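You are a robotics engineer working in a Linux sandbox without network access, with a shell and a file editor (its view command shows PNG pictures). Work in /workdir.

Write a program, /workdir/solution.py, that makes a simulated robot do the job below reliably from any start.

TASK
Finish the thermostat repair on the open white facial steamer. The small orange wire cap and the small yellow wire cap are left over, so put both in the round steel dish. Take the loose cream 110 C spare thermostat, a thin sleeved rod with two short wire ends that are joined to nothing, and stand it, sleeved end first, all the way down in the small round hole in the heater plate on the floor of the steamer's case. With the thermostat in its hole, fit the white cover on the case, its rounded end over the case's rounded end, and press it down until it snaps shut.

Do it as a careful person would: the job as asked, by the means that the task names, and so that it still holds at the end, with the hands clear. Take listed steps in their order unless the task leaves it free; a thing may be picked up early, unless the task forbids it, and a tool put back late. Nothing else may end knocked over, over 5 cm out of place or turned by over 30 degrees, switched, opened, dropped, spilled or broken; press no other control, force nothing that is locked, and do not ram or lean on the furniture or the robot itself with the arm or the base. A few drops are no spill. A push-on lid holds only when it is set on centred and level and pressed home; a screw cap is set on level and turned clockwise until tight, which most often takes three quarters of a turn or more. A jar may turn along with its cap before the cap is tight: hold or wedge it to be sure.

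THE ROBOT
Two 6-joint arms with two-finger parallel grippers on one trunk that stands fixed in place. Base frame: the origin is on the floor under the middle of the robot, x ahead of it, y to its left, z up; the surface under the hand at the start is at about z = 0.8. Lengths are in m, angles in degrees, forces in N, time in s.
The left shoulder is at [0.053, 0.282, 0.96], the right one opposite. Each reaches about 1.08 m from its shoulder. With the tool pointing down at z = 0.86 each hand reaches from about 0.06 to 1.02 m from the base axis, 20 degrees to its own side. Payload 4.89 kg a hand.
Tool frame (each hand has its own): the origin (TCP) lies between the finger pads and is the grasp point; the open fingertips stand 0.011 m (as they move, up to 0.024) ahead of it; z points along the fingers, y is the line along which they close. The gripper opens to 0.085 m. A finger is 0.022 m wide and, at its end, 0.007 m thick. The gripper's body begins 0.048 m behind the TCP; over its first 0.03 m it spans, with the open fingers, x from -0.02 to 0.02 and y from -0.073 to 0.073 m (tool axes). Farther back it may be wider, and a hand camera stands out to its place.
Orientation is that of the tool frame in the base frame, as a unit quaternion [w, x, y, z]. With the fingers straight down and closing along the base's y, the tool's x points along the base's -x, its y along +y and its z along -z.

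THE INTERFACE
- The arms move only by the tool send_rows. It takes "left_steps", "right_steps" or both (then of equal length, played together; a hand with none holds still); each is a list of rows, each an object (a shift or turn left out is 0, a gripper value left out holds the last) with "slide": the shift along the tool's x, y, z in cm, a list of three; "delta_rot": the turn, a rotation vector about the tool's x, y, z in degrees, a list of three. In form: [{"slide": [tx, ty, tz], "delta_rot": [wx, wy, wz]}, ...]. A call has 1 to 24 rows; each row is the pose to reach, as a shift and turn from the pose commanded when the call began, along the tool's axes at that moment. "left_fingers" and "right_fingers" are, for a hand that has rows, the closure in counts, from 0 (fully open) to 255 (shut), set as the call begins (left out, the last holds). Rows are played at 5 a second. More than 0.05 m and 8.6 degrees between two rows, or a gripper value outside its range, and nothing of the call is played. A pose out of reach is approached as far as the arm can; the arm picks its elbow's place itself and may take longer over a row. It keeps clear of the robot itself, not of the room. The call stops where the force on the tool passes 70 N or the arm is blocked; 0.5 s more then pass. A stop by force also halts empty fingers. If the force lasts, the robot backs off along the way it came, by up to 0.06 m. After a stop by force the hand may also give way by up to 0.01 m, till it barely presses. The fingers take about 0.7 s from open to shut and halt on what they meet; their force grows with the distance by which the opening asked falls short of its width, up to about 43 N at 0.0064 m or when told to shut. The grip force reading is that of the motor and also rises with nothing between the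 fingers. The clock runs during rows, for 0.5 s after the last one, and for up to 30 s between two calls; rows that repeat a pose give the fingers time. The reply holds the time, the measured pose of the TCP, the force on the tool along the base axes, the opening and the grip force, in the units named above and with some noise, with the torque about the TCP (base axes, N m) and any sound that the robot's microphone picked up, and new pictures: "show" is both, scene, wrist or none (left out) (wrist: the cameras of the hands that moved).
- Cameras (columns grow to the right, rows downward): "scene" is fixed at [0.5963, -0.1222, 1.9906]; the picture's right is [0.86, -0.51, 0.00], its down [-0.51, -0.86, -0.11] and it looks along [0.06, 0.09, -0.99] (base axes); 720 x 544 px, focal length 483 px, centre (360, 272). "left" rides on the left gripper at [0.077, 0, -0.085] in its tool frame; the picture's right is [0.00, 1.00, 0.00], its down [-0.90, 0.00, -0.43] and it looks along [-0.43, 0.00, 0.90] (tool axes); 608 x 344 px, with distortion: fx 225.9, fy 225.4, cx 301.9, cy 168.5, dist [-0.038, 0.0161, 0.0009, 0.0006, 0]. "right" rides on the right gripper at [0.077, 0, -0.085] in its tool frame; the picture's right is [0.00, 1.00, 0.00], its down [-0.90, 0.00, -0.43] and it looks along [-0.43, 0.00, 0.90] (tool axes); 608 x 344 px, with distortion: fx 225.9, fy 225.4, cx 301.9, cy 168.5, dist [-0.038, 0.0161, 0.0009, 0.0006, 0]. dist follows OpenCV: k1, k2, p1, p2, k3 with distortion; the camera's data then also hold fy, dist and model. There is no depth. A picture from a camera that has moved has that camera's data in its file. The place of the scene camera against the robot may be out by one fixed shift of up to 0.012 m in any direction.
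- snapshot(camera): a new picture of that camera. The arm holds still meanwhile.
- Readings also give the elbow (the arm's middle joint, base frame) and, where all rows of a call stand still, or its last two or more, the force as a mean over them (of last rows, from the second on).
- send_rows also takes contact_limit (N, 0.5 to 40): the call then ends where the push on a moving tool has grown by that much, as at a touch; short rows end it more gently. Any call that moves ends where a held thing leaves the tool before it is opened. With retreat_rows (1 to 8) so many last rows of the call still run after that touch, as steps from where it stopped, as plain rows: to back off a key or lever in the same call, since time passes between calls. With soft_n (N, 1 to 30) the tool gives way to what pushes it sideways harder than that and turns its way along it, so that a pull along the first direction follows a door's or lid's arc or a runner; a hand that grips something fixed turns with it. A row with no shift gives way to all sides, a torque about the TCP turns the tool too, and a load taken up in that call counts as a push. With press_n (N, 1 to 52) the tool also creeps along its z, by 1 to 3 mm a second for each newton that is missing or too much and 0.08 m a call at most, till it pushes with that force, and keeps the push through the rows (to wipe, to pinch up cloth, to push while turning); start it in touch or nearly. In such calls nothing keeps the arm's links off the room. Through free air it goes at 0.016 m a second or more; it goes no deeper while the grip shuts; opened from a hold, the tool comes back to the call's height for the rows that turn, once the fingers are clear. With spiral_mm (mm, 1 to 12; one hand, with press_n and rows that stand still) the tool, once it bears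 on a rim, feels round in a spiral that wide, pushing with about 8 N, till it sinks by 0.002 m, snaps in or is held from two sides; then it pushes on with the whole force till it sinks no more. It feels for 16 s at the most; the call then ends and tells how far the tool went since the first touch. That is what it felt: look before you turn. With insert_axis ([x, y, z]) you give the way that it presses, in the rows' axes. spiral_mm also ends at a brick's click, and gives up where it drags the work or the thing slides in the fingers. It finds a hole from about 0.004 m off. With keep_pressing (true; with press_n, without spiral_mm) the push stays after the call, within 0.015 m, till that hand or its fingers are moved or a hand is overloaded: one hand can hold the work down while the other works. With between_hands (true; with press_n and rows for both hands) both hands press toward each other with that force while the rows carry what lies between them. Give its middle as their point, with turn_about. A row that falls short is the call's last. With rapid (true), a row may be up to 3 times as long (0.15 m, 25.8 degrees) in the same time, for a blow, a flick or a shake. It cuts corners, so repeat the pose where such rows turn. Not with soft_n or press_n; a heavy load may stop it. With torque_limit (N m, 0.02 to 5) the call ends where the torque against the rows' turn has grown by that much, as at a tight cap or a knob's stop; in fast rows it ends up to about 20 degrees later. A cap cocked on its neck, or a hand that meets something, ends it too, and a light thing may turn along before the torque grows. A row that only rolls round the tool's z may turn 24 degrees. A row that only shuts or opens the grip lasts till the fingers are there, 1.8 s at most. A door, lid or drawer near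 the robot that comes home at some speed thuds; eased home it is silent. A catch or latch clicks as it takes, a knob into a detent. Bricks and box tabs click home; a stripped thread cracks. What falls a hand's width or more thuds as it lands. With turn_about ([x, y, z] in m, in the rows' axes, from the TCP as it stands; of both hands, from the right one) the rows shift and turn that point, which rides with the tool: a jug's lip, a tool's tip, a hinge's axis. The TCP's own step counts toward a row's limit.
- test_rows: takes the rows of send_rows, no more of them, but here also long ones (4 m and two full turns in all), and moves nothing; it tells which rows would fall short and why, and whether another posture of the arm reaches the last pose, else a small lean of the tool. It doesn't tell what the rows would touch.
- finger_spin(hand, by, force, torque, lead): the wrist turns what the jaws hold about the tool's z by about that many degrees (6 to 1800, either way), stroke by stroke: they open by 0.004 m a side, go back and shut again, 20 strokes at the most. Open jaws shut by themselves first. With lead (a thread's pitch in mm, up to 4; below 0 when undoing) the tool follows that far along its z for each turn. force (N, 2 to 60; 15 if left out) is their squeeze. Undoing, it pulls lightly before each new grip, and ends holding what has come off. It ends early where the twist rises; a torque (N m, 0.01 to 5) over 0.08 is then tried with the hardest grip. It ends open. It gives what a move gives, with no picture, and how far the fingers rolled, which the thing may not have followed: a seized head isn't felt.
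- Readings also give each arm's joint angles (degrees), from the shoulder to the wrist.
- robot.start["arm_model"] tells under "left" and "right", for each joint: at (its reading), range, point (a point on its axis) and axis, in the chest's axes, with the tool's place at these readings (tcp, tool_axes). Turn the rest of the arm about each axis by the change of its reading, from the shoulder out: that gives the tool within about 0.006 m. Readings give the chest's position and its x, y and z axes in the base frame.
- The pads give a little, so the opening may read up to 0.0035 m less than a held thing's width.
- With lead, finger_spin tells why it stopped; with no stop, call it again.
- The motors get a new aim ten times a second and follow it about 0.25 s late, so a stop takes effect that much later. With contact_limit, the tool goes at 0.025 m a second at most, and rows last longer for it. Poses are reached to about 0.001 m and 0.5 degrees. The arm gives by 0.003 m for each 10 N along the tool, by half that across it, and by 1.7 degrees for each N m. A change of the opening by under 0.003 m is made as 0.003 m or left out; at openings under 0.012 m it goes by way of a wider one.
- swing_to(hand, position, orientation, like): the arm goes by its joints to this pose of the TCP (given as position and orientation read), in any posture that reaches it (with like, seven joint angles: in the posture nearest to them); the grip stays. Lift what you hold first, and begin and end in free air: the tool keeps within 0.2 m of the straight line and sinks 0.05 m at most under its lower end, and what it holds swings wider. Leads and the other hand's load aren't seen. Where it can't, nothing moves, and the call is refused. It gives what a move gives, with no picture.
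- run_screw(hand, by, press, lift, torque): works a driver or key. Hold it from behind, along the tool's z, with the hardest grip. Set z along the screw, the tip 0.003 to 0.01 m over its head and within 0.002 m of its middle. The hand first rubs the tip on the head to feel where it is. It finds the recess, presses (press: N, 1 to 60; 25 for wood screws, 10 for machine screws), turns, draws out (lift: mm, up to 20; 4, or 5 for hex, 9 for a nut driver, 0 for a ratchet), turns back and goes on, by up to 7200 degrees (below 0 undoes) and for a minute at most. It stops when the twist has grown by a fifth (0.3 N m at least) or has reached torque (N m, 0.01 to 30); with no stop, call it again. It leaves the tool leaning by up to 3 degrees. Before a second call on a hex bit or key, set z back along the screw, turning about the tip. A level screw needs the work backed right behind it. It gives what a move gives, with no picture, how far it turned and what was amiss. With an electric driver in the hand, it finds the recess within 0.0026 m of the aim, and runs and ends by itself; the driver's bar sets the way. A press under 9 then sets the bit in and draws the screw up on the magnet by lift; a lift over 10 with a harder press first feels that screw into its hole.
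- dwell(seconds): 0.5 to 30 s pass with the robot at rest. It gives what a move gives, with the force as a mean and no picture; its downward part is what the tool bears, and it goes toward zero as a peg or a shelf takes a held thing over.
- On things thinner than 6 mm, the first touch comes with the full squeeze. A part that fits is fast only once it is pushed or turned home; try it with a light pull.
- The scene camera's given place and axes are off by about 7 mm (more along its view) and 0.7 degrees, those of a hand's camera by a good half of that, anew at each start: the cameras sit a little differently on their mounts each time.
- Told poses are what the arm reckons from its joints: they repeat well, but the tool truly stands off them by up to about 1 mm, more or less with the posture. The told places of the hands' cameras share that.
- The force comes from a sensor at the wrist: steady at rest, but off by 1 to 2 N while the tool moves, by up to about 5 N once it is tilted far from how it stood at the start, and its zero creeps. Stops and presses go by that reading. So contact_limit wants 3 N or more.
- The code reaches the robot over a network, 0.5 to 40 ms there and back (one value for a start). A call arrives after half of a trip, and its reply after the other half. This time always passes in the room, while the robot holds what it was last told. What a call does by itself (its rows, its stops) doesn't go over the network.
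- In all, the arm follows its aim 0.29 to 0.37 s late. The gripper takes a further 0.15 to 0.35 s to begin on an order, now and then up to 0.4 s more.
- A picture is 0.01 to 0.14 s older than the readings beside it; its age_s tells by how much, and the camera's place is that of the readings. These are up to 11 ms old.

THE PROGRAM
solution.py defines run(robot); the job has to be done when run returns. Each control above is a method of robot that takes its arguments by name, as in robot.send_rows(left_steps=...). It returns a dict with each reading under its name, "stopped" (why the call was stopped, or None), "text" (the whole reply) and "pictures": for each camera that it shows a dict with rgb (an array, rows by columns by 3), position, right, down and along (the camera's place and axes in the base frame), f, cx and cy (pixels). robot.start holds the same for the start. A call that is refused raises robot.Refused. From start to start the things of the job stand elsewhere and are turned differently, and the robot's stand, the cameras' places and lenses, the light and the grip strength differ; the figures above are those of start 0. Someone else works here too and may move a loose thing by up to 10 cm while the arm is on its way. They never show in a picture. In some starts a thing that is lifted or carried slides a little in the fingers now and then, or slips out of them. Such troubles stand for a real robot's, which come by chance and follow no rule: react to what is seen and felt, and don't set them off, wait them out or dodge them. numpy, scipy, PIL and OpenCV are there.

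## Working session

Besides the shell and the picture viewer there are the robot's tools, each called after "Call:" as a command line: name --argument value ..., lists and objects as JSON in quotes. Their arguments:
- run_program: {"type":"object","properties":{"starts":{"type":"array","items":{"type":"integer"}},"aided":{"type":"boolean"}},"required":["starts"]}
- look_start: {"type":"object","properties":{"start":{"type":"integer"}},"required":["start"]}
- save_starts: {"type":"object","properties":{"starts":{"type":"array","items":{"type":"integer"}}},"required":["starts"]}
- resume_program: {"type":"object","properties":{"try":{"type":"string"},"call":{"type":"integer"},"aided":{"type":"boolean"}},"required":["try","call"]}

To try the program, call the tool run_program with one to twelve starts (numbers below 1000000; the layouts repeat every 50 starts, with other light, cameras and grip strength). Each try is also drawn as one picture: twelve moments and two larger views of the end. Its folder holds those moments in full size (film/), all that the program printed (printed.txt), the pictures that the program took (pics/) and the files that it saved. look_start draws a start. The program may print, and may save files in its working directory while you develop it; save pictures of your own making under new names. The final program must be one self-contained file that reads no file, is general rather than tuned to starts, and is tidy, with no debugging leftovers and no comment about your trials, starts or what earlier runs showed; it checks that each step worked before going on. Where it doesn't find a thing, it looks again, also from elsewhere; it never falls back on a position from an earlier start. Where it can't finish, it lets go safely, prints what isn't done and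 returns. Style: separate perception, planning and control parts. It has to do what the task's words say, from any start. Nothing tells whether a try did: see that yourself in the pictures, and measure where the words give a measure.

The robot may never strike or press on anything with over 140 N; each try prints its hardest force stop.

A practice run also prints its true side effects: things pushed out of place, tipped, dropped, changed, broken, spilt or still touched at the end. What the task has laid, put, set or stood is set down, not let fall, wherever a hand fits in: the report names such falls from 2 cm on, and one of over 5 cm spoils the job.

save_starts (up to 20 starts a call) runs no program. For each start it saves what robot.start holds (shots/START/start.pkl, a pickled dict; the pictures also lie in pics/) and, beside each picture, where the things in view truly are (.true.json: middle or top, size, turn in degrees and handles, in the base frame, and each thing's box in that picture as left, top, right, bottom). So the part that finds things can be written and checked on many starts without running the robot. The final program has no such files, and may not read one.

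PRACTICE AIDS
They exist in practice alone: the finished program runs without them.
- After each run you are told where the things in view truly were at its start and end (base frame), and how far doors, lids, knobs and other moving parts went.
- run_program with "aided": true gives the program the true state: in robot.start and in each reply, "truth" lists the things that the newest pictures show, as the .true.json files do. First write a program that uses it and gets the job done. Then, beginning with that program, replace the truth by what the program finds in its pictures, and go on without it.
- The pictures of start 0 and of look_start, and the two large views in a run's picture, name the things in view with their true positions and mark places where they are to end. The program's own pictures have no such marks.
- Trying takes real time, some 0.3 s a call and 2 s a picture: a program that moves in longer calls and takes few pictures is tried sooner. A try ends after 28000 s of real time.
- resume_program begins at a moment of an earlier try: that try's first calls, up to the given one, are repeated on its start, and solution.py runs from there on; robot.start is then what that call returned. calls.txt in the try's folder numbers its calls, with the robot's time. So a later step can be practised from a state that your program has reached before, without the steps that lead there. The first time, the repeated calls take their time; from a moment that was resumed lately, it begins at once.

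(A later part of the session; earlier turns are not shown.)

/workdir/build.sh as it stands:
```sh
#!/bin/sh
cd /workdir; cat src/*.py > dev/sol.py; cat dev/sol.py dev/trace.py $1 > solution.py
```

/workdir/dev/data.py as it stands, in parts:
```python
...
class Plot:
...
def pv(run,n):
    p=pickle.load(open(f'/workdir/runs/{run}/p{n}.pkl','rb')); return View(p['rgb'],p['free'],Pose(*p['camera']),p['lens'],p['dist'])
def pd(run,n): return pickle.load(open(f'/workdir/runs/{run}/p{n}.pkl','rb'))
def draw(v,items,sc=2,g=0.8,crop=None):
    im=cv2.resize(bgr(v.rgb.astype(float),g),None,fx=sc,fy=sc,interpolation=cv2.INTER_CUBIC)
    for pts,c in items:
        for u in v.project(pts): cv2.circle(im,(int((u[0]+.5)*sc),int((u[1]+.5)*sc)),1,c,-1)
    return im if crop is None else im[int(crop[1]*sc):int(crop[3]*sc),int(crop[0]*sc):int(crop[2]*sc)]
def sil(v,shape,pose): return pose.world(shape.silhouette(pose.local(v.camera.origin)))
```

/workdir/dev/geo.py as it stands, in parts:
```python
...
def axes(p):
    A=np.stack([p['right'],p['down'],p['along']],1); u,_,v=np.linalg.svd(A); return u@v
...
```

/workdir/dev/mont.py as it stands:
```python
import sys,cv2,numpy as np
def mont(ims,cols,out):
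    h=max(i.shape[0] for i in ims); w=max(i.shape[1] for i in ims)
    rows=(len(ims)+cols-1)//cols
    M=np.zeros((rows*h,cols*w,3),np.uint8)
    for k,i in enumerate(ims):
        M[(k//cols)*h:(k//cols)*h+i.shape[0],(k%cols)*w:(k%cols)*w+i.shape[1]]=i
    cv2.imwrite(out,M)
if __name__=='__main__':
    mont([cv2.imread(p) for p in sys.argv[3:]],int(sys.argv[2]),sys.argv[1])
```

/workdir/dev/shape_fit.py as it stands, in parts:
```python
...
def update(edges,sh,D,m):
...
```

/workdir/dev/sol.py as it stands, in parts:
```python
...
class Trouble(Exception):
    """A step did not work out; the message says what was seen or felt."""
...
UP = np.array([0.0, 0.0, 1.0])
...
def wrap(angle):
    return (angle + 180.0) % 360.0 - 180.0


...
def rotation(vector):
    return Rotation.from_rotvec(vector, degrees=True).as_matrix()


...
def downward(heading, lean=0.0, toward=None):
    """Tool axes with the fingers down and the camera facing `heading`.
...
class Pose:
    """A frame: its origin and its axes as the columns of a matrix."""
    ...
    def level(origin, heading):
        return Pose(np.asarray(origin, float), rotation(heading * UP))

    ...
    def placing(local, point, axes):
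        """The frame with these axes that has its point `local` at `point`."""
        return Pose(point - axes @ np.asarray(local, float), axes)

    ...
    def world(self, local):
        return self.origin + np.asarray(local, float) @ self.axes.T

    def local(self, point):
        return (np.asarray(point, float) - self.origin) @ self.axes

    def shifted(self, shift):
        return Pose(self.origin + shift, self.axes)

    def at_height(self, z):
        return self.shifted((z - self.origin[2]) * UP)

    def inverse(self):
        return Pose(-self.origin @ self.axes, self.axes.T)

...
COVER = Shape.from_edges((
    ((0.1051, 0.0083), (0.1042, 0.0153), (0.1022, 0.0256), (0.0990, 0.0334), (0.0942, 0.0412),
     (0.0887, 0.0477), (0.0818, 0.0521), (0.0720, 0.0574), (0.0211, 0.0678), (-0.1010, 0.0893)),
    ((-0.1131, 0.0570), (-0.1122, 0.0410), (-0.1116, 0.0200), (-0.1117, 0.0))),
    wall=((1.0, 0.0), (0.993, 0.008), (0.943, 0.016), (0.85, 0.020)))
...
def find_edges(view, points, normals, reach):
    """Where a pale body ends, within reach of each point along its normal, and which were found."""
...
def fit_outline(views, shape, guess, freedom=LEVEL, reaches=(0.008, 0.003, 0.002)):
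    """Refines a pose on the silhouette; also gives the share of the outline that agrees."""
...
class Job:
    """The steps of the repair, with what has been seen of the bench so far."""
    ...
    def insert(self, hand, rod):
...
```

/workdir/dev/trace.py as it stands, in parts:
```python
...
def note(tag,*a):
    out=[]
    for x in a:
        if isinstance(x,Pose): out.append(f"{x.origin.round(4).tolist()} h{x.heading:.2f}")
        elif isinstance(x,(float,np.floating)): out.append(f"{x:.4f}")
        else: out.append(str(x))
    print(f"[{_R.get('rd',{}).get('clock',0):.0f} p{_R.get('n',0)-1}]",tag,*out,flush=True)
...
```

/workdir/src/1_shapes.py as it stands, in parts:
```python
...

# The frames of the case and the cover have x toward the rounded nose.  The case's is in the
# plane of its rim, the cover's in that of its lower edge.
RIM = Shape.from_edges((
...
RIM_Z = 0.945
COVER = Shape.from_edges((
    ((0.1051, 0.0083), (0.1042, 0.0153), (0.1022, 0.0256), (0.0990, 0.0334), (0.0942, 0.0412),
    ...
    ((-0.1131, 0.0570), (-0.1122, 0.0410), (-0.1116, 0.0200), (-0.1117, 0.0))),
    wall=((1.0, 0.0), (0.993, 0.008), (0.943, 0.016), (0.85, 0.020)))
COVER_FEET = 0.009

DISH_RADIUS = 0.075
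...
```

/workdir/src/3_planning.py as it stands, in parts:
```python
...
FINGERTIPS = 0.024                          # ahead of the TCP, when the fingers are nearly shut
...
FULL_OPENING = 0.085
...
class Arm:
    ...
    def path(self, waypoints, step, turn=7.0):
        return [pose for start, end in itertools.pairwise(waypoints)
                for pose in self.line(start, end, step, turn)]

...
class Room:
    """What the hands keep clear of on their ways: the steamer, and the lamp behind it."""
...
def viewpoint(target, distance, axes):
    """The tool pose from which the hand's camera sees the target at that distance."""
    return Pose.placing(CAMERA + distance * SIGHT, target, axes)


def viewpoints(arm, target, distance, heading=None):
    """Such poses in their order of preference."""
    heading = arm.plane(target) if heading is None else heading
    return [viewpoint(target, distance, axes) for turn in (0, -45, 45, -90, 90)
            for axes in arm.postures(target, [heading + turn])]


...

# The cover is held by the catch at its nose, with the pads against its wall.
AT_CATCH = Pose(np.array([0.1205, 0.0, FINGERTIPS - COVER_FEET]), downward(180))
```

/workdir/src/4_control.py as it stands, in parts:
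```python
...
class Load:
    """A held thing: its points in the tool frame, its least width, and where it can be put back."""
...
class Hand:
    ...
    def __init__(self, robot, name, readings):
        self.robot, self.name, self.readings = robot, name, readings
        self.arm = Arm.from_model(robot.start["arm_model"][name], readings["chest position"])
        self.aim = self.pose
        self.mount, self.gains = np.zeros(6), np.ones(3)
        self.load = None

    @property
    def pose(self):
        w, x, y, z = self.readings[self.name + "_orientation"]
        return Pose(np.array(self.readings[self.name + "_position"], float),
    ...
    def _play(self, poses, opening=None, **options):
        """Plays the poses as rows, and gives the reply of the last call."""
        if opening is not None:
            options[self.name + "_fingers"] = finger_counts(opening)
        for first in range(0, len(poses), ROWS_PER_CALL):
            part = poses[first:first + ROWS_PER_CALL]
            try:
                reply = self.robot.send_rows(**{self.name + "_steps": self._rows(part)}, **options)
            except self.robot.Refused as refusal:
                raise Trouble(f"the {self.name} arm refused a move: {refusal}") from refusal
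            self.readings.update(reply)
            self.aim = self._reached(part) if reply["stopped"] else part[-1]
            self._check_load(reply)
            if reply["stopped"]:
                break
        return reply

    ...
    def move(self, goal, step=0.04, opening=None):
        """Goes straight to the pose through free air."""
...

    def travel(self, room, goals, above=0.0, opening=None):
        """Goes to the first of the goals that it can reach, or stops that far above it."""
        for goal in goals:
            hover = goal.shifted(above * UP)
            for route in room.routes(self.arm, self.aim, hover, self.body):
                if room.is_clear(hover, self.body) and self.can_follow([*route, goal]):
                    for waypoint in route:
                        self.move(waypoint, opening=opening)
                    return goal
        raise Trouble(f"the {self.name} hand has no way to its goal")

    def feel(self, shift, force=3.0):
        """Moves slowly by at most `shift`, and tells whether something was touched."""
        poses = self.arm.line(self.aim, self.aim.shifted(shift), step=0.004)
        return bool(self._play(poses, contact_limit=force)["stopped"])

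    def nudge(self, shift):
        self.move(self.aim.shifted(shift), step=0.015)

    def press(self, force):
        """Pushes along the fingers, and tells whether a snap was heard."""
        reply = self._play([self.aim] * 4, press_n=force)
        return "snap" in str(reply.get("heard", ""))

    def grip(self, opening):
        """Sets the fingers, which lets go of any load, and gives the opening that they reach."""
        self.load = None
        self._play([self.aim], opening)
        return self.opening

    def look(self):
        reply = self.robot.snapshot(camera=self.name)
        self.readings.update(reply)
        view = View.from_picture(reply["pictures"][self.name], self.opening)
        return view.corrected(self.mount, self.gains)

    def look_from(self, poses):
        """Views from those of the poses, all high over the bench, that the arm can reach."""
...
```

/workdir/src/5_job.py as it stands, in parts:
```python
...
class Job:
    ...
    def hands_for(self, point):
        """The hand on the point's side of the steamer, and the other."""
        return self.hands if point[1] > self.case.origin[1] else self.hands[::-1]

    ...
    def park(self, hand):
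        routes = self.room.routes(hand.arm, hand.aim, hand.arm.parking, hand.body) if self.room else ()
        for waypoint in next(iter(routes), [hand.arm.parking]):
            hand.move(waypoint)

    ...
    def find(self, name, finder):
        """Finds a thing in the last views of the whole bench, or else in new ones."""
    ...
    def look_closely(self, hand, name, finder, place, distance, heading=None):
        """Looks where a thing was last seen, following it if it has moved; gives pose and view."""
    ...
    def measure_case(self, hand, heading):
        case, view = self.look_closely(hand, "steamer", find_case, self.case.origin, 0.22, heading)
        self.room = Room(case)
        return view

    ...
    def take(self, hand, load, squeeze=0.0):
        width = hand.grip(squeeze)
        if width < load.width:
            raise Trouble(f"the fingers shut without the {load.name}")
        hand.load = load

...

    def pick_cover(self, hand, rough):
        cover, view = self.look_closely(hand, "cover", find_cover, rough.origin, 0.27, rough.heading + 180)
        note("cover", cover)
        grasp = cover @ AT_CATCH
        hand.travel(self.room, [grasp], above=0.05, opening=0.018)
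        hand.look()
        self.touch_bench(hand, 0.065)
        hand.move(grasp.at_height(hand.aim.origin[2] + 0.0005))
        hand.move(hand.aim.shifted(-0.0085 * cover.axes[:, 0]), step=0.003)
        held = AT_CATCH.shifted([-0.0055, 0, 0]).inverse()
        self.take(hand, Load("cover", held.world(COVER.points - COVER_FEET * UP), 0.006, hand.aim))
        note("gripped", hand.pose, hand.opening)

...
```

View /workdir/view/a.png

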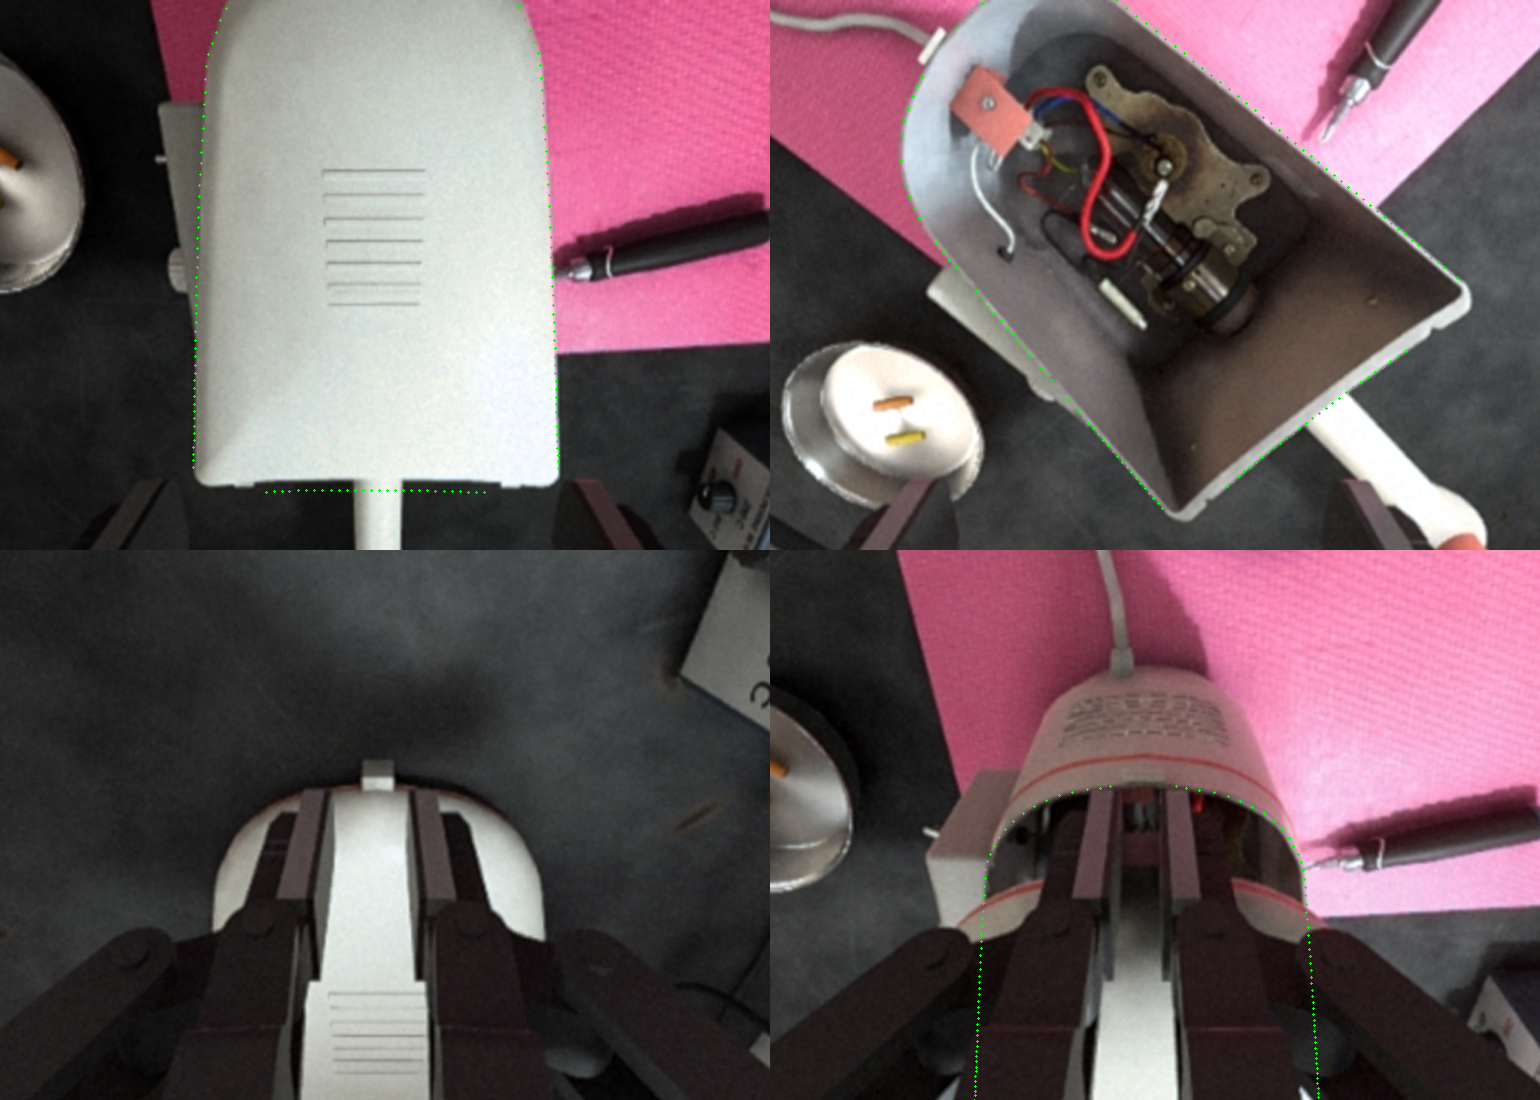

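```bash
cd /workdir && tail -3 runs/017_start0/calls.txt; cat > dev/x.py <<'E'
def run(robot):
    job=Job(robot); h=job.hands[1]
    h.mount=np.array(MOUNT); h.gains=np.array(GAINS)
    case=Pose.level([0.6446,-0.0063,0.945],89.94); job.room=Room(case)
    for hd,d,ln in ((0,0.22,-12),(0,0.22,0),(0,0.30,-12),(0,0.18,-12),(180,0.22,-12),(-90,0.28,-12),(90,0.28,-12),(0,0.26,25),(-90,0.24,20),(90,0.24,20),(-45,0.25,-12)):
        v=h.look_from([viewpoint(case.origin,d,downward(hd,ln))]); note('v',hd,d,ln,len(v))
E
python3 - <<'E'
import sys; sys.path.insert(0,'/workdir/dev')
from data import *
p=pd('017_start0',49); open('/workdir/dev/x.py','a').write(f"MOUNT={p['mount'].tolist()}\nGAINS={p['gains'].tolist()}\n")
E
./build.sh dev/x.py
```

```text
240 306.3 s send_rows
241 307.9 s send_rows
242 311.9 s send_rows
```

Call:
resume_program --try "017_start0" --call 242

```text
start 0: the program ran to its end; ended at 351 s after 33 calls; force stops 0; side effects: none; picture: runs/018_start0/film.png
truly, at the start (base frame, m): wire cap middle [0.894, 0.316, 0.81], turned 96.0 degrees; steel parts dish middle [0.394, 0.026, 0.821], turned -82.0 degrees; wire cap middle [0.902, 0.277, 0.81], turned 79.0 degrees; spare thermostat middle [0.401, -0.15, 0.804], turned 90.0 degrees; heater hole top [0.673, 0.01, 0.819], turned -90.0 degrees; facial steamer middle [0.645, -0.008, 0.875], turned -90.0 degrees; steam nozzle middle [0.645, -0.25, 0.87], turned to 0.0 degrees (shut 0.0, open 90.0); heat knob middle [0.545, -0.024, 0.889], turned to 35.0 degrees (shut -35.0, open 35.0); white lamp lead middle [0.619, 0.076, 0.881]; steamer power switch middle [0.542, 0.031, 0.884], turned to -25.0 degrees (shut -25.0, open 25.0); insulating tape middle [0.65, 0.335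, 0.814], turned 50.0 degrees; wired thermostat middle [0.596, -0.032, 0.844], turned 177.0 degrees; blue wire middle [0.661, 0.064, 0.871]; brown wire middle [0.619, 0.055, 0.851]; red wire middle [0.646, 0.04, 0.884]; thermostat lead middle [0.614, -0.004, 0.861]
truly, at the end (base frame, m): wire cap middle [0.405, 0.036, 0.819], turned 55.0 degrees; steel parts dish middle [0.394, 0.026, 0.821], turned -82.0 degrees; wire cap middle [0.384, 0.011, 0.819], turned 55.0 degrees; spare thermostat middle [0.674, 0.01, 0.85], turned -169.0 degrees; facial steamer middle [0.645, -0.007, 0.875], turned -90.0 degrees; steamer cover middle [0.645, -0.008, 0.953], turned -90.0 degrees; red wire splice middle [0.655, 0.001, 0.882], turned 105.0 degrees; red wire middle [0.646, 0.04, 0.884]; heat knob middle [0.546, -0.024, 0.889], turned to 35.0 degrees (shut -35.0, open 35.0); steamer power switch middle [0.542, 0.031, 0.884], turned to -25.0 degrees (shut -25.0, open 25.0); steam nozzle middle [0.645, -0.25, 0.87], turned to 0.0 degrees (shut 0.0, open 90.0); bit screwdriver middle [0.829, -0.03, 0.817], turned 104.0 degrees; foam mat middle [0.721, 0.147, 0.802], turned -86.0 degrees; insulating tape middle [0.705, 0.195, 0.814], turned -70.0 degrees; soldering station dial middle [0.915, -0.22, 0.839], turned to 0.0 degrees (shut 0.0, open 270.0); steamer cord middle [0.543, 0.491, 0.807]
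truly, parts that move: steam nozzle turns from 0 (shut) to 90 (open) degrees: 0 at the start, 0 to 0 on the way, 0 at the end; heat knob turns from -35 (shut) to 35 (open) degrees: 35 at the start, 35 to 35 on the way, 35 at the end; steamer power switch turns from -25 (shut) to 25 (open) degrees: -25 at the start, -25 to -25 on the way, -25 at the end; fuse test button slides from 0 (shut) to 2 (open) mm: -0 at the start, -0 to -0 on the way, -0 at the end; work lamp switch turns from -25 (shut) to 25 (open) degrees: 25 at the start, 25 to 25 on the way, 25 at the end; soldering station dial turns from 0 (shut) to 270 (open) degrees: 0 at the start, 0 to 0 on the way, 0 at the end
[316 p-1]    off right [ 1.2 -0.9  0.2] [0.7031, -0.0072, 1.0665] h179.87 [21.2, 47.4, 0.0, 31.6, 67.8, 85.7, 20.9] [-0.6, -0.7, -0.1] 18 (0.085,) {}
[317 p0] v 0 0.2200 -12 1
[319 p1] v 0 0.2200 0 1
[319 p1] v 0 0.3000 -12 0
[321 p2] v 0 0.1800 -12 1
[328 p3] v 180 0.2200 -12 1
[328 p3] v -90 0.2800 -12 0
[331 p4] v 90 0.2800 -12 1
[335 p5] v 0 0.2600 25 1
[339 p6] v -90 0.2400 20 1
[346 p7] v 90 0.2400 20 1
[350 p8] v -45 0.2500 -12 1
```

```bash
cd /workdir && cat > dev/t_seat.py <<'E'
import sys; sys.path.insert(0,'/workdir/dev')
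from data import *
r='018_start0'; case=Pose.level([0.6446,-0.0063,0.945],89.94)
V=[pv(r,n) for n in range(9)]+[pv('017_start0',49)]
P=[Plot(-0.6,1.2,-4,12,0.2,2,t) for t in ('nose','sides','tail')]
for k,v in enumerate(V):
    pts=case.world(COVER.points); nr=COVER.normals@case.axes.T
    guess=sil(v,COVER,case); e=v.camera.origin
    flat=e+(guess-e)*((0.945-e[2])/(guess[:,2]-e[2]))[:,None]
    tail=COVER.normals[:,0]<-0.9
    flat[tail]=pts[tail]
    ed,seen,f=find_edges(v,flat,nr,0.005)
    off=np.sum((ed-pts)*nr,1)*1e3; tan=np.sum((ed-e)*nr,1)/(e[2]-0.945)
    for p,m in zip(P,(COVER.normals[:,0]>0.5,(COVER.normals[:,0]<=0.5)&~tail,tail)):
        p.pts(tan[m&f],off[m&f],(200,0,0),1); p.pts(tan[m&f],(np.sum((flat-pts)*nr,1)*1e3)[m&f],(0,0,200),1)
    c,s=fit_outline([v],COVER,case); d=case.inverse()@c; print(k,(d.origin*1e3).round(1),round(d.heading,2),round(s,2))
mont([p.im for p in P]+[draw(V[0],[(sil(V[0],COVER,case),(0,255,0))],1.6,1.3,(117,0,492,250)),draw(V[6],[(sil(V[6],COVER,case),(0,255,0))],1.6,1.3,(117,0,492,250)),draw(V[7],[(sil(V[7],COVER,case),(0,255,0))],1.6,1.3,(117,0,492,250))],3,'/workdir/view/a.png')
E
python3 dev/t_seat.py
```

```text
0 [ 3.5 -0.6  0. ] 0.11 0.97
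1 [ 3.4 -0.8  0. ] 0.1 0.98
2 [ 3.7 -0.8  0. ] 0.11 0.98
3 [ 4.3 -0.4  0. ] 0.14 0.96
4 [ 3.2 -0.8 -0. ] 0.12 0.99
5 [ 4.   2.1 -0. ] 0.28 0.42
6 [ 3.3 -0.3 -0. ] 0.08 0.88
7 [ 2.4 -0.8  0. ] -0.01 0.96
8 [ 3.1 -0.3  0. ] 0.12 0.98
9 [ 3.8 -0.2 -0. ] 0.02 0.93
```

View /workdir/view/a.png

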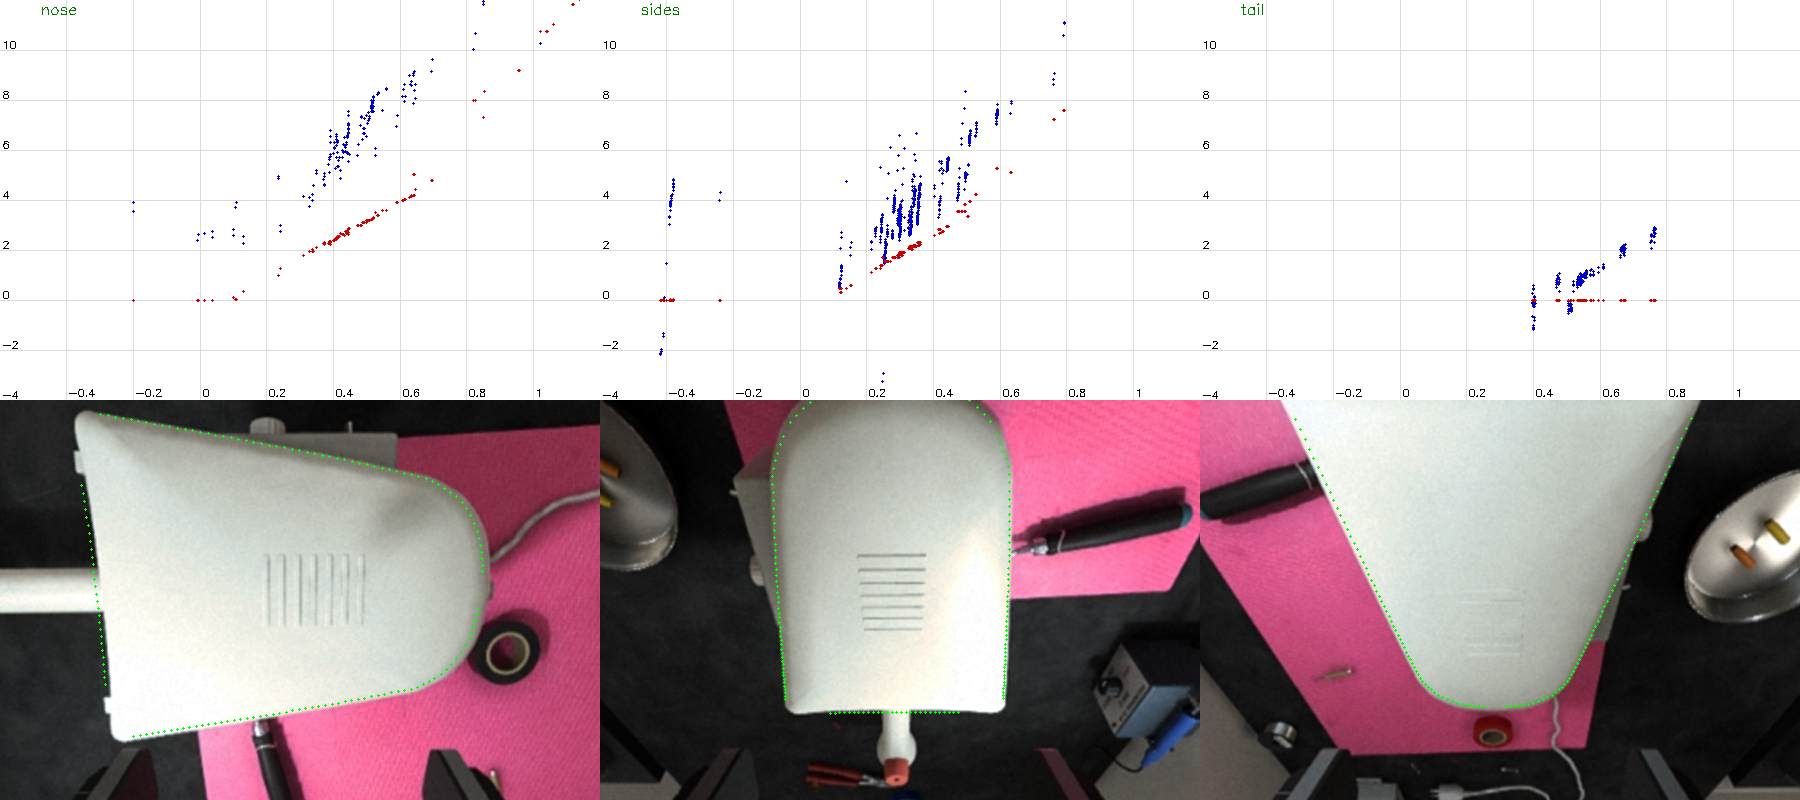

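```bash
cd /workdir && python3 - <<'E'
import re
s=open('src/1_shapes.py').read()
a=s.index('COVER = Shape'); b=s.index('    wall=((1.0, 0.0), (0.993')
blk=s[a:b]
blk=re.sub(r'\((-?0\.\d+), (0\.\d+)\)',lambda m:f'({float(m.group(1))+0.0034:.4f}, {m.group(2)})',blk)
s=s[:a]+blk+s[b:]
s=s.replace('''# The frames of the case and the cover have x toward the rounded nose.  The case's is in the
# plane of its rim, the cover's in that of its lower edge.''','''# The frames of the case and the cover have x toward the rounded nose.  The case's is in the
# plane of its rim, the cover's in that of its lower edge, just over the other when it is on.''')
s=s.replace("COVER_FEET = 0.009\n","COVER_FEET = 0.009          # below its lower edge\nCOVER_TOP = 0.0215\nSEAT = Pose.level([0.0, 0.0, 0.002], 0)\n")
open('src/1_shapes.py','w').write(s); print(blk)
s=open('src/3_planning.py').read()
a=s.index('# The cover is held by the catch')
s=s[:a]+'''# The tool's frame in that of the cover, which is held by the catch at its nose, with the
# edges of the pads against its wall so that it cannot droop.
AT_CATCH = Pose(np.array([0.1184, 0.0, FINGERTIPS - COVER_FEET + 0.0013]), downward(180))


def cover_misfit(case, cover):
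    """How far the cover's outline lies from its seat at most, seen from above."""
    return np.linalg.norm((cover.world(COVER.points) - case.world(COVER.points))[:, :2], axis=1).max()


'''
open('src/3_planning.py','w').write(s)
s=open('src/4_control.py').read()
s=s.replace('''    def travel(self''','''    def settle(self, goal):
        """Goes to the pose; where the wrist sticks short of its heading, it comes at it anew."""
        for turn in (0.7, -0.7, 0.7, -0.7, 0.7):
            self.move(goal)
            if abs(wrap(self.pose.heading - goal.heading)) < 0.12:
                return
            self.move(Pose(goal.origin, rotation(turn * UP) @ goal.axes))
        self.move(goal)

    def travel(self''')
s=s.replace('''            self.readings.update(reply)
            self.aim = self._reached''','''            self.readings.update(reply)
            self.heard_snap |= "snap" in str(reply.get("heard"))
            self.aim = self._reached''')
s=s.replace('''        self.load = None

    @property
    def pose''','''        self.load = None
        self.heard_snap = False

    @property
    def pose''')
s=s.replace('''        """Pushes along the fingers, and tells whether a snap was heard."""
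        reply = self._play([self.aim] * 4, press_n=force)
        return "snap" in str(reply.get("heard", ""))
''','''        self._play([self.aim] * 4, press_n=force)
''')
open('src/4_control.py','w').write(s)
s=open('src/5_job.py').read()
a=s.index('    def pick_cover'); b=s.index('def run(robot)')
s=s[:a]+'''    def pick_cover(self, hand, cover, rest):
        """Comes down beside the catch, moves in till the pads are at the wall, and shuts."""
        grasp, outward = cover @ AT_CATCH, cover.axes[:, 0]
        beside = hand.travel(self.room, [grasp.shifted(0.0055 * outward)], above=0.04, opening=0.018)
        if hand.feel(-0.043 * UP):
            beside = beside.at_height(hand.pose.origin[2] + 0.0015)
        note("beside", beside, beside.origin[2] - grasp.origin[2])
        if beside.origin[2] > grasp.origin[2] + 0.006:
            raise Trouble("the fingers met something above the cover's catch")
        hand.move(beside)
        hand.move(beside.shifted(-0.008 * outward), step=0.003)
        points = AT_CATCH.local(COVER.points - COVER_FEET * UP)
        self.take(hand, Load("cover", points, 0.006, rest))
        note("gripped", hand.pose, hand.opening)

    def lay_cover(self, hand, error=Pose.level([0, 0, 0], 0)):
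        place = self.case @ SEAT @ error @ AT_CATCH
        hand.travel(self.room, [place], above=0.04)
        hand.settle(place.shifted(0.016 * UP))
        hand.feel(-0.02 * UP)
        note("laid", hand.pose, hand.pose.origin - place.origin, wrap(hand.pose.heading - place.heading))
        hand.grip(0.025)
        hand.nudge(0.04 * UP)

    def measure_seat(self, hand):
        hand.travel(self.room, viewpoints(hand.arm, self.case.origin, 0.21, self.case.heading - 90),
                    opening=FULL_OPENING)
        cover, share = fit_outline([hand.look()], COVER, self.case @ SEAT, reaches=(0.012, 0.006, 0.003, 0.002))
        note("seat", self.case.inverse() @ cover, share, cover_misfit(self.case, cover))
        return cover

    def touch_cover(self, hand):
        top = Pose.placing([0, 0, FINGERTIPS], (self.case @ SEAT).world([-0.013, 0, COVER_TOP]), hand.aim.axes)
        hand.travel(self.room, [top], above=0.03, opening=0.0)
        hand.feel(-0.036 * UP)
        note("top", hand.pose.origin[2] - top.origin[2])
        return hand.pose.origin[2] - top.origin[2]

    def fit_cover(self):
        rough = self.find("cover", find_cover)
        hand, _ = self.hands_for(rough.origin)
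        self.measure_case(hand, self.case.heading - 90)
        note("case", self.case)
        cover, view = self.look_closely(hand, "cover", find_cover, rough.origin, 0.27, rough.heading + 180)
        note("cover", cover)
        self.pick_cover(hand, cover, cover @ AT_CATCH)
        self.lay_cover(hand)
        self.measure_seat(hand)
        self.touch_cover(hand)
        for force in (20, 30, 40, 52):
            hand.press(force)
            if hand.heard_snap:
                print("SNAP", force)
                break
        hand.nudge(0.04 * UP)
        self.measure_seat(hand)
        self.park(hand)


'''+s[b:]
open('src/5_job.py','w').write(s)
E
grep -n "snapshot" runs/017_start0/calls.txt | tail -8; sed -n 205,222p runs/017_start0/calls.txt | tr '\n' ';'
cat > dev/x.py <<'E'
def run(robot):
    job=Job(robot); h=job.hands[1]
    h.mount=np.array(MOUNT); h.gains=np.array(GAINS)
    job.room=Room(Pose.level([0.6446,-0.0063,0.945],89.94))
    h.aim=Pose(h.aim.origin,downward(0))
    job.measure_case(h,0); note('case',job.case)
    cover,_=job.look_closely(h,'cover',find_cover,np.array([0.85,-0.425,0.809]),0.27,-82)
    rest=cover@AT_CATCH
    cover=Pose.placing(AT_CATCH.origin,rest.origin,rotation(2*UP)@cover.axes)
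    for e in ((0,0,0),(1,0,0),(-1,0,0),(2,0,0),(-2,0,0),(0,1,0),(0,-1,0),(0,2,0),(0,-2,0),(0,0,0.5),(0,0,-0.5),(0,0,1),(0,4,-1),(5,0,0),(-5,0,0),(0,0,0)):
        try:
            job.pick_cover(h,cover,rest); note('TRY',e); h.nudge(0.03*UP)
            job.lay_cover(h,Pose.level([e[0]/1e3,e[1]/1e3,0],e[2])); cover=job.measure_seat(h); dz=job.touch_cover(h); h.nudge(0.03*UP)
            cover=cover.shifted(dz*UP)
        except Trouble as t: note('TROUBLE',t); break
E
python3 - <<'E'
import sys; sys.path.insert(0,'/workdir/dev')
from data import *
p=pd('017_start0',49); open('/workdir/dev/mg.py','w').write(f"MOUNT={p['mount'].tolist()}\nGAINS={p['gains'].tolist()}\n")
E
./build.sh "dev/x.py dev/mg.py"
```

```text
COVER = Shape.from_edges((
    ((0.1085, 0.0083), (0.1076, 0.0153), (0.1056, 0.0256), (0.1024, 0.0334), (0.0976, 0.0412),
     (0.0921, 0.0477), (0.0852, 0.0521), (0.0754, 0.0574), (0.0245, 0.0678), (-0.0976, 0.0893)),
    ((-0.1097, 0.0570), (-0.1088, 0.0410), (-0.1082, 0.0200), (-0.1083, 0.0))),

189:189 232.6 s snapshot
197:197 247.5 s snapshot
203:203 259.3 s snapshot
206:206 261.7 s snapshot
210:210 266.4 s snapshot
216:216 272.2 s snapshot
226:226 288.1 s snapshot
233:233 297.1 s snapshot
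205 261.6 s send_rows;206 261.7 s snapshot;207 261.8 s test_rows;208 265.0 s send_rows;209 266.4 s send_rows;210 266.4 s snapshot;211 266.5 s test_rows;212 268.1 s send_rows;213 269.8 s send_rows;214 271.2 s send_rows;215 272.2 s send_rows;216 272.2 s snapshot;217 275.7 s send_rows;218 276.8 s send_rows;219 277.8 s send_rows;220 279.2 s send_rows;221 280.4 s send_rows;222 280.4 s test_rows;
```

Call:
resume_program --try "017_start0" --call 201 --aided true

```text
start 0: the program ran to its end; ended at 324 s after 48 calls; force stops 0; side effects: steamer/cap is still touched; picture: runs/019_start0/film.png
truly, at the start (base frame, m): wire cap middle [0.894, 0.316, 0.81], turned 96.0 degrees; steel parts dish middle [0.394, 0.026, 0.821], turned -82.0 degrees; wire cap middle [0.902, 0.277, 0.81], turned 79.0 degrees; spare thermostat middle [0.401, -0.15, 0.804], turned 90.0 degrees; heater hole top [0.673, 0.01, 0.819], turned -90.0 degrees; facial steamer middle [0.645, -0.008, 0.875], turned -90.0 degrees; steam nozzle middle [0.645, -0.25, 0.87], turned to 0.0 degrees (shut 0.0, open 90.0); heat knob middle [0.545, -0.024, 0.889], turned to 35.0 degrees (shut -35.0, open 35.0); white lamp lead middle [0.619, 0.076, 0.881]; steamer power switch middle [0.542, 0.031, 0.884], turned to -25.0 degrees (shut -25.0, open 25.0); insulating tape middle [0.65, 0.335, 0.814], turned 50.0 degrees; wired thermostat middle [0.596, -0.032, 0.844], turned 177.0 degrees; blue wire middle [0.661, 0.064, 0.871]; brown wire middle [0.619, 0.055, 0.851]; red wire middle [0.646, 0.04, 0.884]; thermostat lead middle [0.614, -0.004, 0.861]
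truly, at the end (base frame, m): wire cap middle [0.405, 0.036, 0.819], turned 55.0 degrees; steel parts dish middle [0.394, 0.026, 0.821], turned -82.0 degrees; wire cap middle [0.384, 0.011, 0.819], turned 55.0 degrees; spare thermostat middle [0.671, 0.031, 0.85], turned -166.0 degrees; heater hole top [0.671, 0.031, 0.819], turned -87.0 degrees; facial steamer middle [0.643, 0.012, 0.875], turned -87.0 degrees; white switch lead middle [0.599, 0.08, 0.9]; red wire middle [0.642, 0.06, 0.884]; heater wire middle [0.658, 0.069, 0.857]; red wire splice middle [0.653, 0.021, 0.882], turned 108.0 degrees; steamer cover middle [0.65, -0.015, 0.956], turned -87.0 degrees; thermostat lead middle [0.612, 0.013, 0.861]; steamer power switch middle [0.538, 0.045, 0.884], turned to -25.0 degrees (shut -25.0, open 25.0); brown wire splice middle [0.616, 0.033, 0.842], turned 19.0 degrees; thermostat lead middle [0.595, 0.037, 0.842]; heat knob middle [0.545, -0.01, 0.889], turned to 35.0 degrees (shut -35.0, open 35.0)
truly, parts that move: steam nozzle turns from 0 (shut) to 90 (open) degrees: 0 at the start, 0 to 0 on the way, 0 at the end; heat knob turns from -35 (shut) to 35 (open) degrees: 35 at the start, 35 to 35 on the way, 35 at the end; steamer power switch turns from -25 (shut) to 25 (open) degrees: -25 at the start, -25 to -25 on the way, -25 at the end; fuse test button slides from 0 (shut) to 2 (open) mm: -0 at the start, -0 to -0 on the way, -0 at the end; work lamp switch turns from -25 (shut) to 25 (open) degrees: 25 at the start, 25 to 25 on the way, 25 at the end; arm set screw turns from 0 (shut) to 540 (open) degrees: 0 at the start, 0 to 0 on the way, 0 at the end; front strap screw turns from 0 (shut) to 540 (open) degrees: 0 at the start, 0 to 0 on the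 way, 0 at the end; soldering station dial turns from 0 (shut) to 270 (open) degrees: 0 at the start, 0 to 0 on the way, 0 at the end
[259 p-1]    off right [  2.  -63.3  -0.3] [0.6774, -0.0696, 1.1503] h89.67 [18.6, 29.6, 0.0, 51.1, 80.7, 89.6, 108.8] [-0.6, -0.3, -0.2] 3 (0.085,) {}
[264 p0] case [0.6449, -0.0068, 0.945] h90.05
[279 p1] beside [0.8338, -0.3031, 0.8256] h100.04 0.0003
[282 p1] gripped [0.8342, -0.3116, 0.8256] h100.30 0.0099
[282 p1] TRY (0, 0, 0)
[291 p1]    off right [-1.8 -3.4 -1.6] [0.643, 0.1082, 1.0017] h90.97 [32.6, 42.4, 0.0, 51.9, 93.9, 90.7, 121.6] [1.9, -8.4, -1.6] 19 (None,) {}
[294 p1]    off right [0.1 3.1 0.8] [0.6449, 0.1147, 0.9801] h89.35 [32.5, 43.1, 0.0, 54.1, 97.4, 89.4, 123.2] [-0.1, -0.2, -0.4] 2 (None,) {}
[298 p1] laid [0.6446, 0.1109, 0.9691] h90.08 [-0.0002 -0.0007  0.0058] 0.0313
[306 p2] seat [-0.003, -0.0048, 0.002] h2.55 0.9343 0.0114
[311 p2] top 0.0032
[320 p2] beside [0.6441, 0.1139, 0.9707] h92.60 0.0042
[324 p2] TROUBLE the fingers shut without the cover
```

```bash
cd /workdir && ls runs/019_start0/film; python3 - <<'E'
import cv2,glob,sys
sys.path.insert(0,'/workdir/dev')
from mont import mont
fs=sorted(glob.glob('/workdir/runs/019_start0/film/*'))
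ims=[]
for f in fs[3:12]:
    im=cv2.imread(f)[180:480,260:620]; im=cv2.resize(im,None,fx=1.4,fy=1.4); cv2.putText(im,f[-14:],(4,14),0,0.5,(0,255,0),1); ims.append(im)
mont(ims,3,'/workdir/view/a.png')
E
```

```text
00_0s.png
01_20s.png
02_40s.png
03_65s.png
04_86s.png
05_109s.png
06_144s.png
07_172s.png
08_203s.png
09_239s.png
10_282s.png
11_324s.png
```

View /workdir/view/a.png

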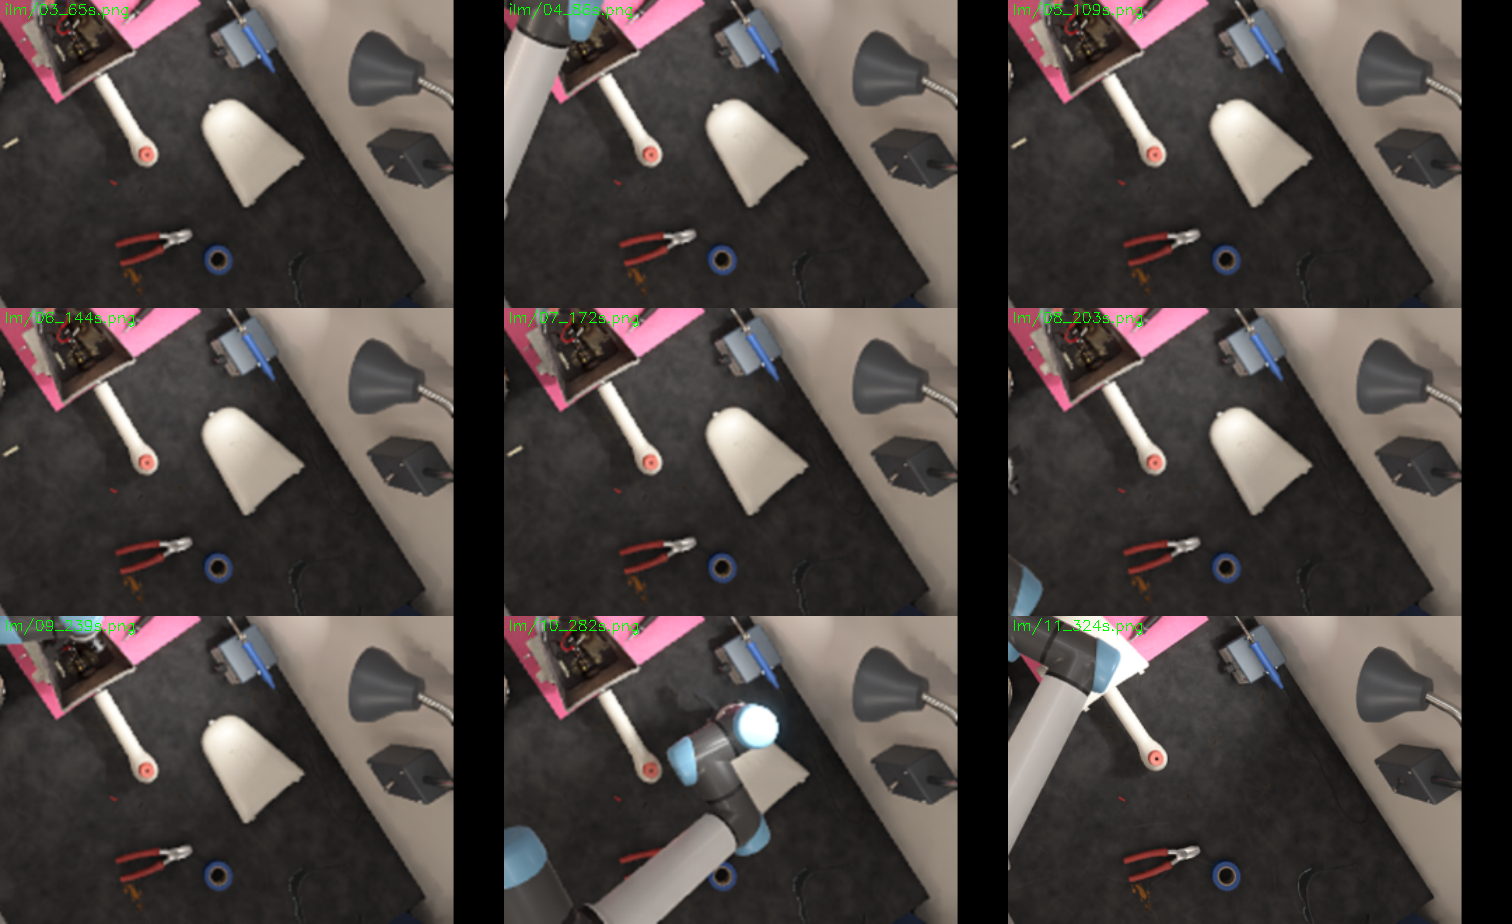

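```bash
cd /workdir && sed -n 197,203p runs/017_start0/calls.txt | tr '\n' ';'; cat >> dev/trace.py <<'E'
def truth(robot,name,cam='scene'):
    r=robot.snapshot(camera=cam)
    return [(t.get('centre'),t.get('yaw'),t.get('tilt'),t.get('foot_top_z')) for t in r.get('truth') or [] if name in t['name']]
E
cat > dev/x.py <<'E'
def run(robot):
    job=Job(robot); h=job.hands[1]
    h.mount=np.array(MOUNT); h.gains=np.array(GAINS)
    job.room=Room(Pose.level([0.6446,-0.0063,0.945],89.94))
    for yaw,push,dz,dy in ((0,2.5,0,0),(2,2.5,0,0),(0,5,0,0),(0,0,0,0),(0,2.5,-1,0),(0,2.5,2,0),(0,2.5,0,2),(0,2.5,0,0)):
        cover,_=job.look_closely(h,'cover',find_cover,np.array([0.85,-0.425,0.809]),0.27,-82)
        g=cover@AT_CATCH; out=cover.axes[:,0]; g=Pose(g.origin+cover.axes[:,1]*dy/1e3,rotation(yaw*UP)@g.axes)
        b=h.travel(job.room,[g.shifted(0.0055*out)],above=0.04,opening=0.018)
        h.feel(-0.043*UP); b=b.at_height(h.pose.origin[2]+0.0015+dz/1e3); h.move(b); h.move(b.shifted(-(0.0055+push/1e3)*out),step=0.003)
        h.grip(0); rest=h.aim; note('TRY',yaw,push,dz,dy,h.pose,h.opening,h.readings['right_grasp_force'],truth(robot,'cover'))
        h.nudge(0.07*UP); T=[truth(robot,'cover')]; 
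        for i in range(2):
            h.move(h.aim.shifted([-0.05,0.02,0]),step=0.025); h.move(h.aim.shifted([0.05,-0.02,0]),step=0.025); robot.dwell(seconds=4); T.append(truth(robot,'cover'))
        note('   ',[t and (t[0][1],t[0][2],t[0][3][0]) for t in T],h.readings['right_wrist_torque'],h.opening)
        h.move(rest.shifted(0.008*out),step=0.01); h.grip(0.02); h.nudge(0.04*UP)
E
./build.sh "dev/x.py dev/mg.py"
```

```text
197 247.5 s snapshot;198 248.8 s send_rows;199 253.0 s send_rows;200 254.1 s test_rows;201 258.1 s send_rows;202 259.3 s send_rows;203 259.3 s snapshot;
```

Call:
resume_program --try "017_start0" --call 199 --aided true

```text
start 0: the program ran to its end; ended at 581 s after 240 calls; force stops 0; side effects: none; picture: runs/020_start0/film.png
truly, at the start (base frame, m): wire cap middle [0.894, 0.316, 0.81], turned 96.0 degrees; steel parts dish middle [0.394, 0.026, 0.821], turned -82.0 degrees; wire cap middle [0.902, 0.277, 0.81], turned 79.0 degrees; spare thermostat middle [0.401, -0.15, 0.804], turned 90.0 degrees; heater hole top [0.673, 0.01, 0.819], turned -90.0 degrees; facial steamer middle [0.645, -0.008, 0.875], turned -90.0 degrees; steam nozzle middle [0.645, -0.25, 0.87], turned to 0.0 degrees (shut 0.0, open 90.0); heat knob middle [0.545, -0.024, 0.889], turned to 35.0 degrees (shut -35.0, open 35.0); white lamp lead middle [0.619, 0.076, 0.881]; steamer power switch middle [0.542, 0.031, 0.884], turned to -25.0 degrees (shut -25.0, open 25.0); insulating tape middle [0.65, 0.335, 0.814], turned 50.0 degrees; wired thermostat middle [0.596, -0.032, 0.844], turned 177.0 degrees; blue wire middle [0.661, 0.064, 0.871]; brown wire middle [0.619, 0.055, 0.851]; red wire middle [0.646, 0.04, 0.884]; thermostat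 lead middle [0.614, -0.004, 0.861]
truly, at the end (base frame, m): wire cap middle [0.405, 0.036, 0.819], turned 55.0 degrees; steel parts dish middle [0.394, 0.026, 0.821], turned -82.0 degrees; wire cap middle [0.384, 0.011, 0.819], turned 55.0 degrees; spare thermostat middle [0.674, 0.009, 0.85], turned -169.0 degrees; heater hole top [0.673, 0.01, 0.819], turned -90.0 degrees; facial steamer middle [0.645, -0.008, 0.875], turned -90.0 degrees; soldering station dial middle [0.915, -0.22, 0.839], turned to 0.0 degrees (shut 0.0, open 270.0); steamer cover middle [0.845, -0.387, 0.816], turned -80.0 degrees; soldering iron middle [0.975, -0.214, 0.898], turned 0.0 degrees; soldering station middle [0.975, -0.22, 0.853], turned -90.0 degrees; steam nozzle middle [0.645, -0.25, 0.87], turned to 0.0 degrees (shut 0.0, open 90.0); bit screwdriver middle [0.829, -0.03, 0.817], turned 104.0 degrees; insulation offcut middle [0.595, -0.395, 0.802], turned 110.0 degrees; soldering iron lead middle [1.0, -0.484, 0.813]; soldering station cord middle [1.011, -0.032, 0.811]; red wire splice middle [0.655, 0.001, 0.882], turned 105.0 degrees
truly, parts that move: steam nozzle turns from 0 (shut) to 90 (open) degrees: 0 at the start, 0 to 0 on the way, 0 at the end; heat knob turns from -35 (shut) to 35 (open) degrees: 35 at the start, 35 to 35 on the way, 35 at the end; steamer power switch turns from -25 (shut) to 25 (open) degrees: -25 at the start, -25 to -25 on the way, -25 at the end; fuse test button slides from 0 (shut) to 2 (open) mm: -0 at the start, -0 to -0 on the way, -0 at the end; work lamp switch turns from -25 (shut) to 25 (open) degrees: 25 at the start, 25 to 25 on the way, 25 at the end; soldering station dial turns from 0 (shut) to 270 (open) degrees: 0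 at the start, 0 to 0 on the way, 0 at the end
[271 p0] TRY 0 2.5000 0 0 [0.8355, -0.3113, 0.8251] h98.03 0.0099 42.6000 [([0.852, -0.43, 0.816], -82.0, 0, [0.8, 0.832])]
[283 p0]     [(-82.0, 0, 0.869), (-82.0, 0, 0.869), (-82.0, 1, 0.868)] [0.17, -0.06, -0.01] 0.0099
[311 p1] TRY 2 2.5000 0 0 [0.8338, -0.3061, 0.8259] h100.14 0.0099 42.8000 [([0.852, -0.425, 0.816], -82.0, 0, [0.8, 0.832])]
[323 p1]     [(-80.0, 7, 0.841), (-80.0, 10, 0.829), (-80.0, 12, 0.823)] [0.27, -0.02, 0.02] 0.0099
[351 p2] TRY 0 5 0 0 [0.8328, -0.304, 0.8253] h100.23 0.0099 42.7000 [([0.854, -0.422, 0.816], -80.0, 0, [0.8, 0.832])]
[364 p2]     [(-80.0, 0, 0.869), (-80.0, 0, 0.87), (-80.0, 0, 0.869)] [0.24, -0.1, 0.0] 0.0099
[391 p3] TRY 0 0 0 0 [0.8316, -0.2973, 0.8252] h100.14 0.0099 42.8000 [([0.853, -0.416, 0.816], -80.0, 0, [0.8, 0.832])]
[403 p3]     [(-80.0, 0, 0.869), (-80.0, 0, 0.87), (-80.0, 0, 0.87)] [0.23, -0.06, 0.0] 0.0099
[431 p4] TRY 0 2.5000 -1 0 [0.8312, -0.2917, 0.8243] h99.82 0.0099 42.4000 [([0.852, -0.41, 0.816], -80.0, 0, [0.8, 0.832])]
[443 p4]     [(-80.0, 0, 0.87), (-80.0, 0, 0.87), (-80.0, 0, 0.87)] [0.15, -0.1, 0.0] 0.0099
[472 p5] TRY 0 2.5000 2 0 [0.8299, -0.2859, 0.8269] h100.30 0.0099 42.6000 [([0.852, -0.404, 0.816], -80.0, 0, [0.8, 0.832])]
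[484 p5]     [(-80.0, 17, 0.802), (-80.0, 18, 0.8), (-80.0, 18, 0.8)] [0.16, -0.01, 0.0] 0.0099
[515 p7] TRY 0 2.5000 0 2 [0.8264, -0.2811, 0.8261] h100.14 0.0099 42.9000 [([0.849, -0.399, 0.816], -79.0, 0, [0.8, 0.832])]
[527 p7]     [(-80.0, 5, 0.849), (-80.0, 9, 0.835), (-80.0, 11, 0.826)] [0.25, -0.05, 0.01] 0.0099
[559 p9] TRY 0 2.5000 0 0 [0.825, -0.2767, 0.8254] h99.98 0.0099 42.2000 [([0.846, -0.395, 0.816], -80.0, 0, [0.8, 0.832])]
[571 p9]     [(-80.0, 1, 0.867), (-80.0, 1, 0.867), (-80.0, 1, 0.866)] [0.21, -0.07, 0.02] 0.0099
```

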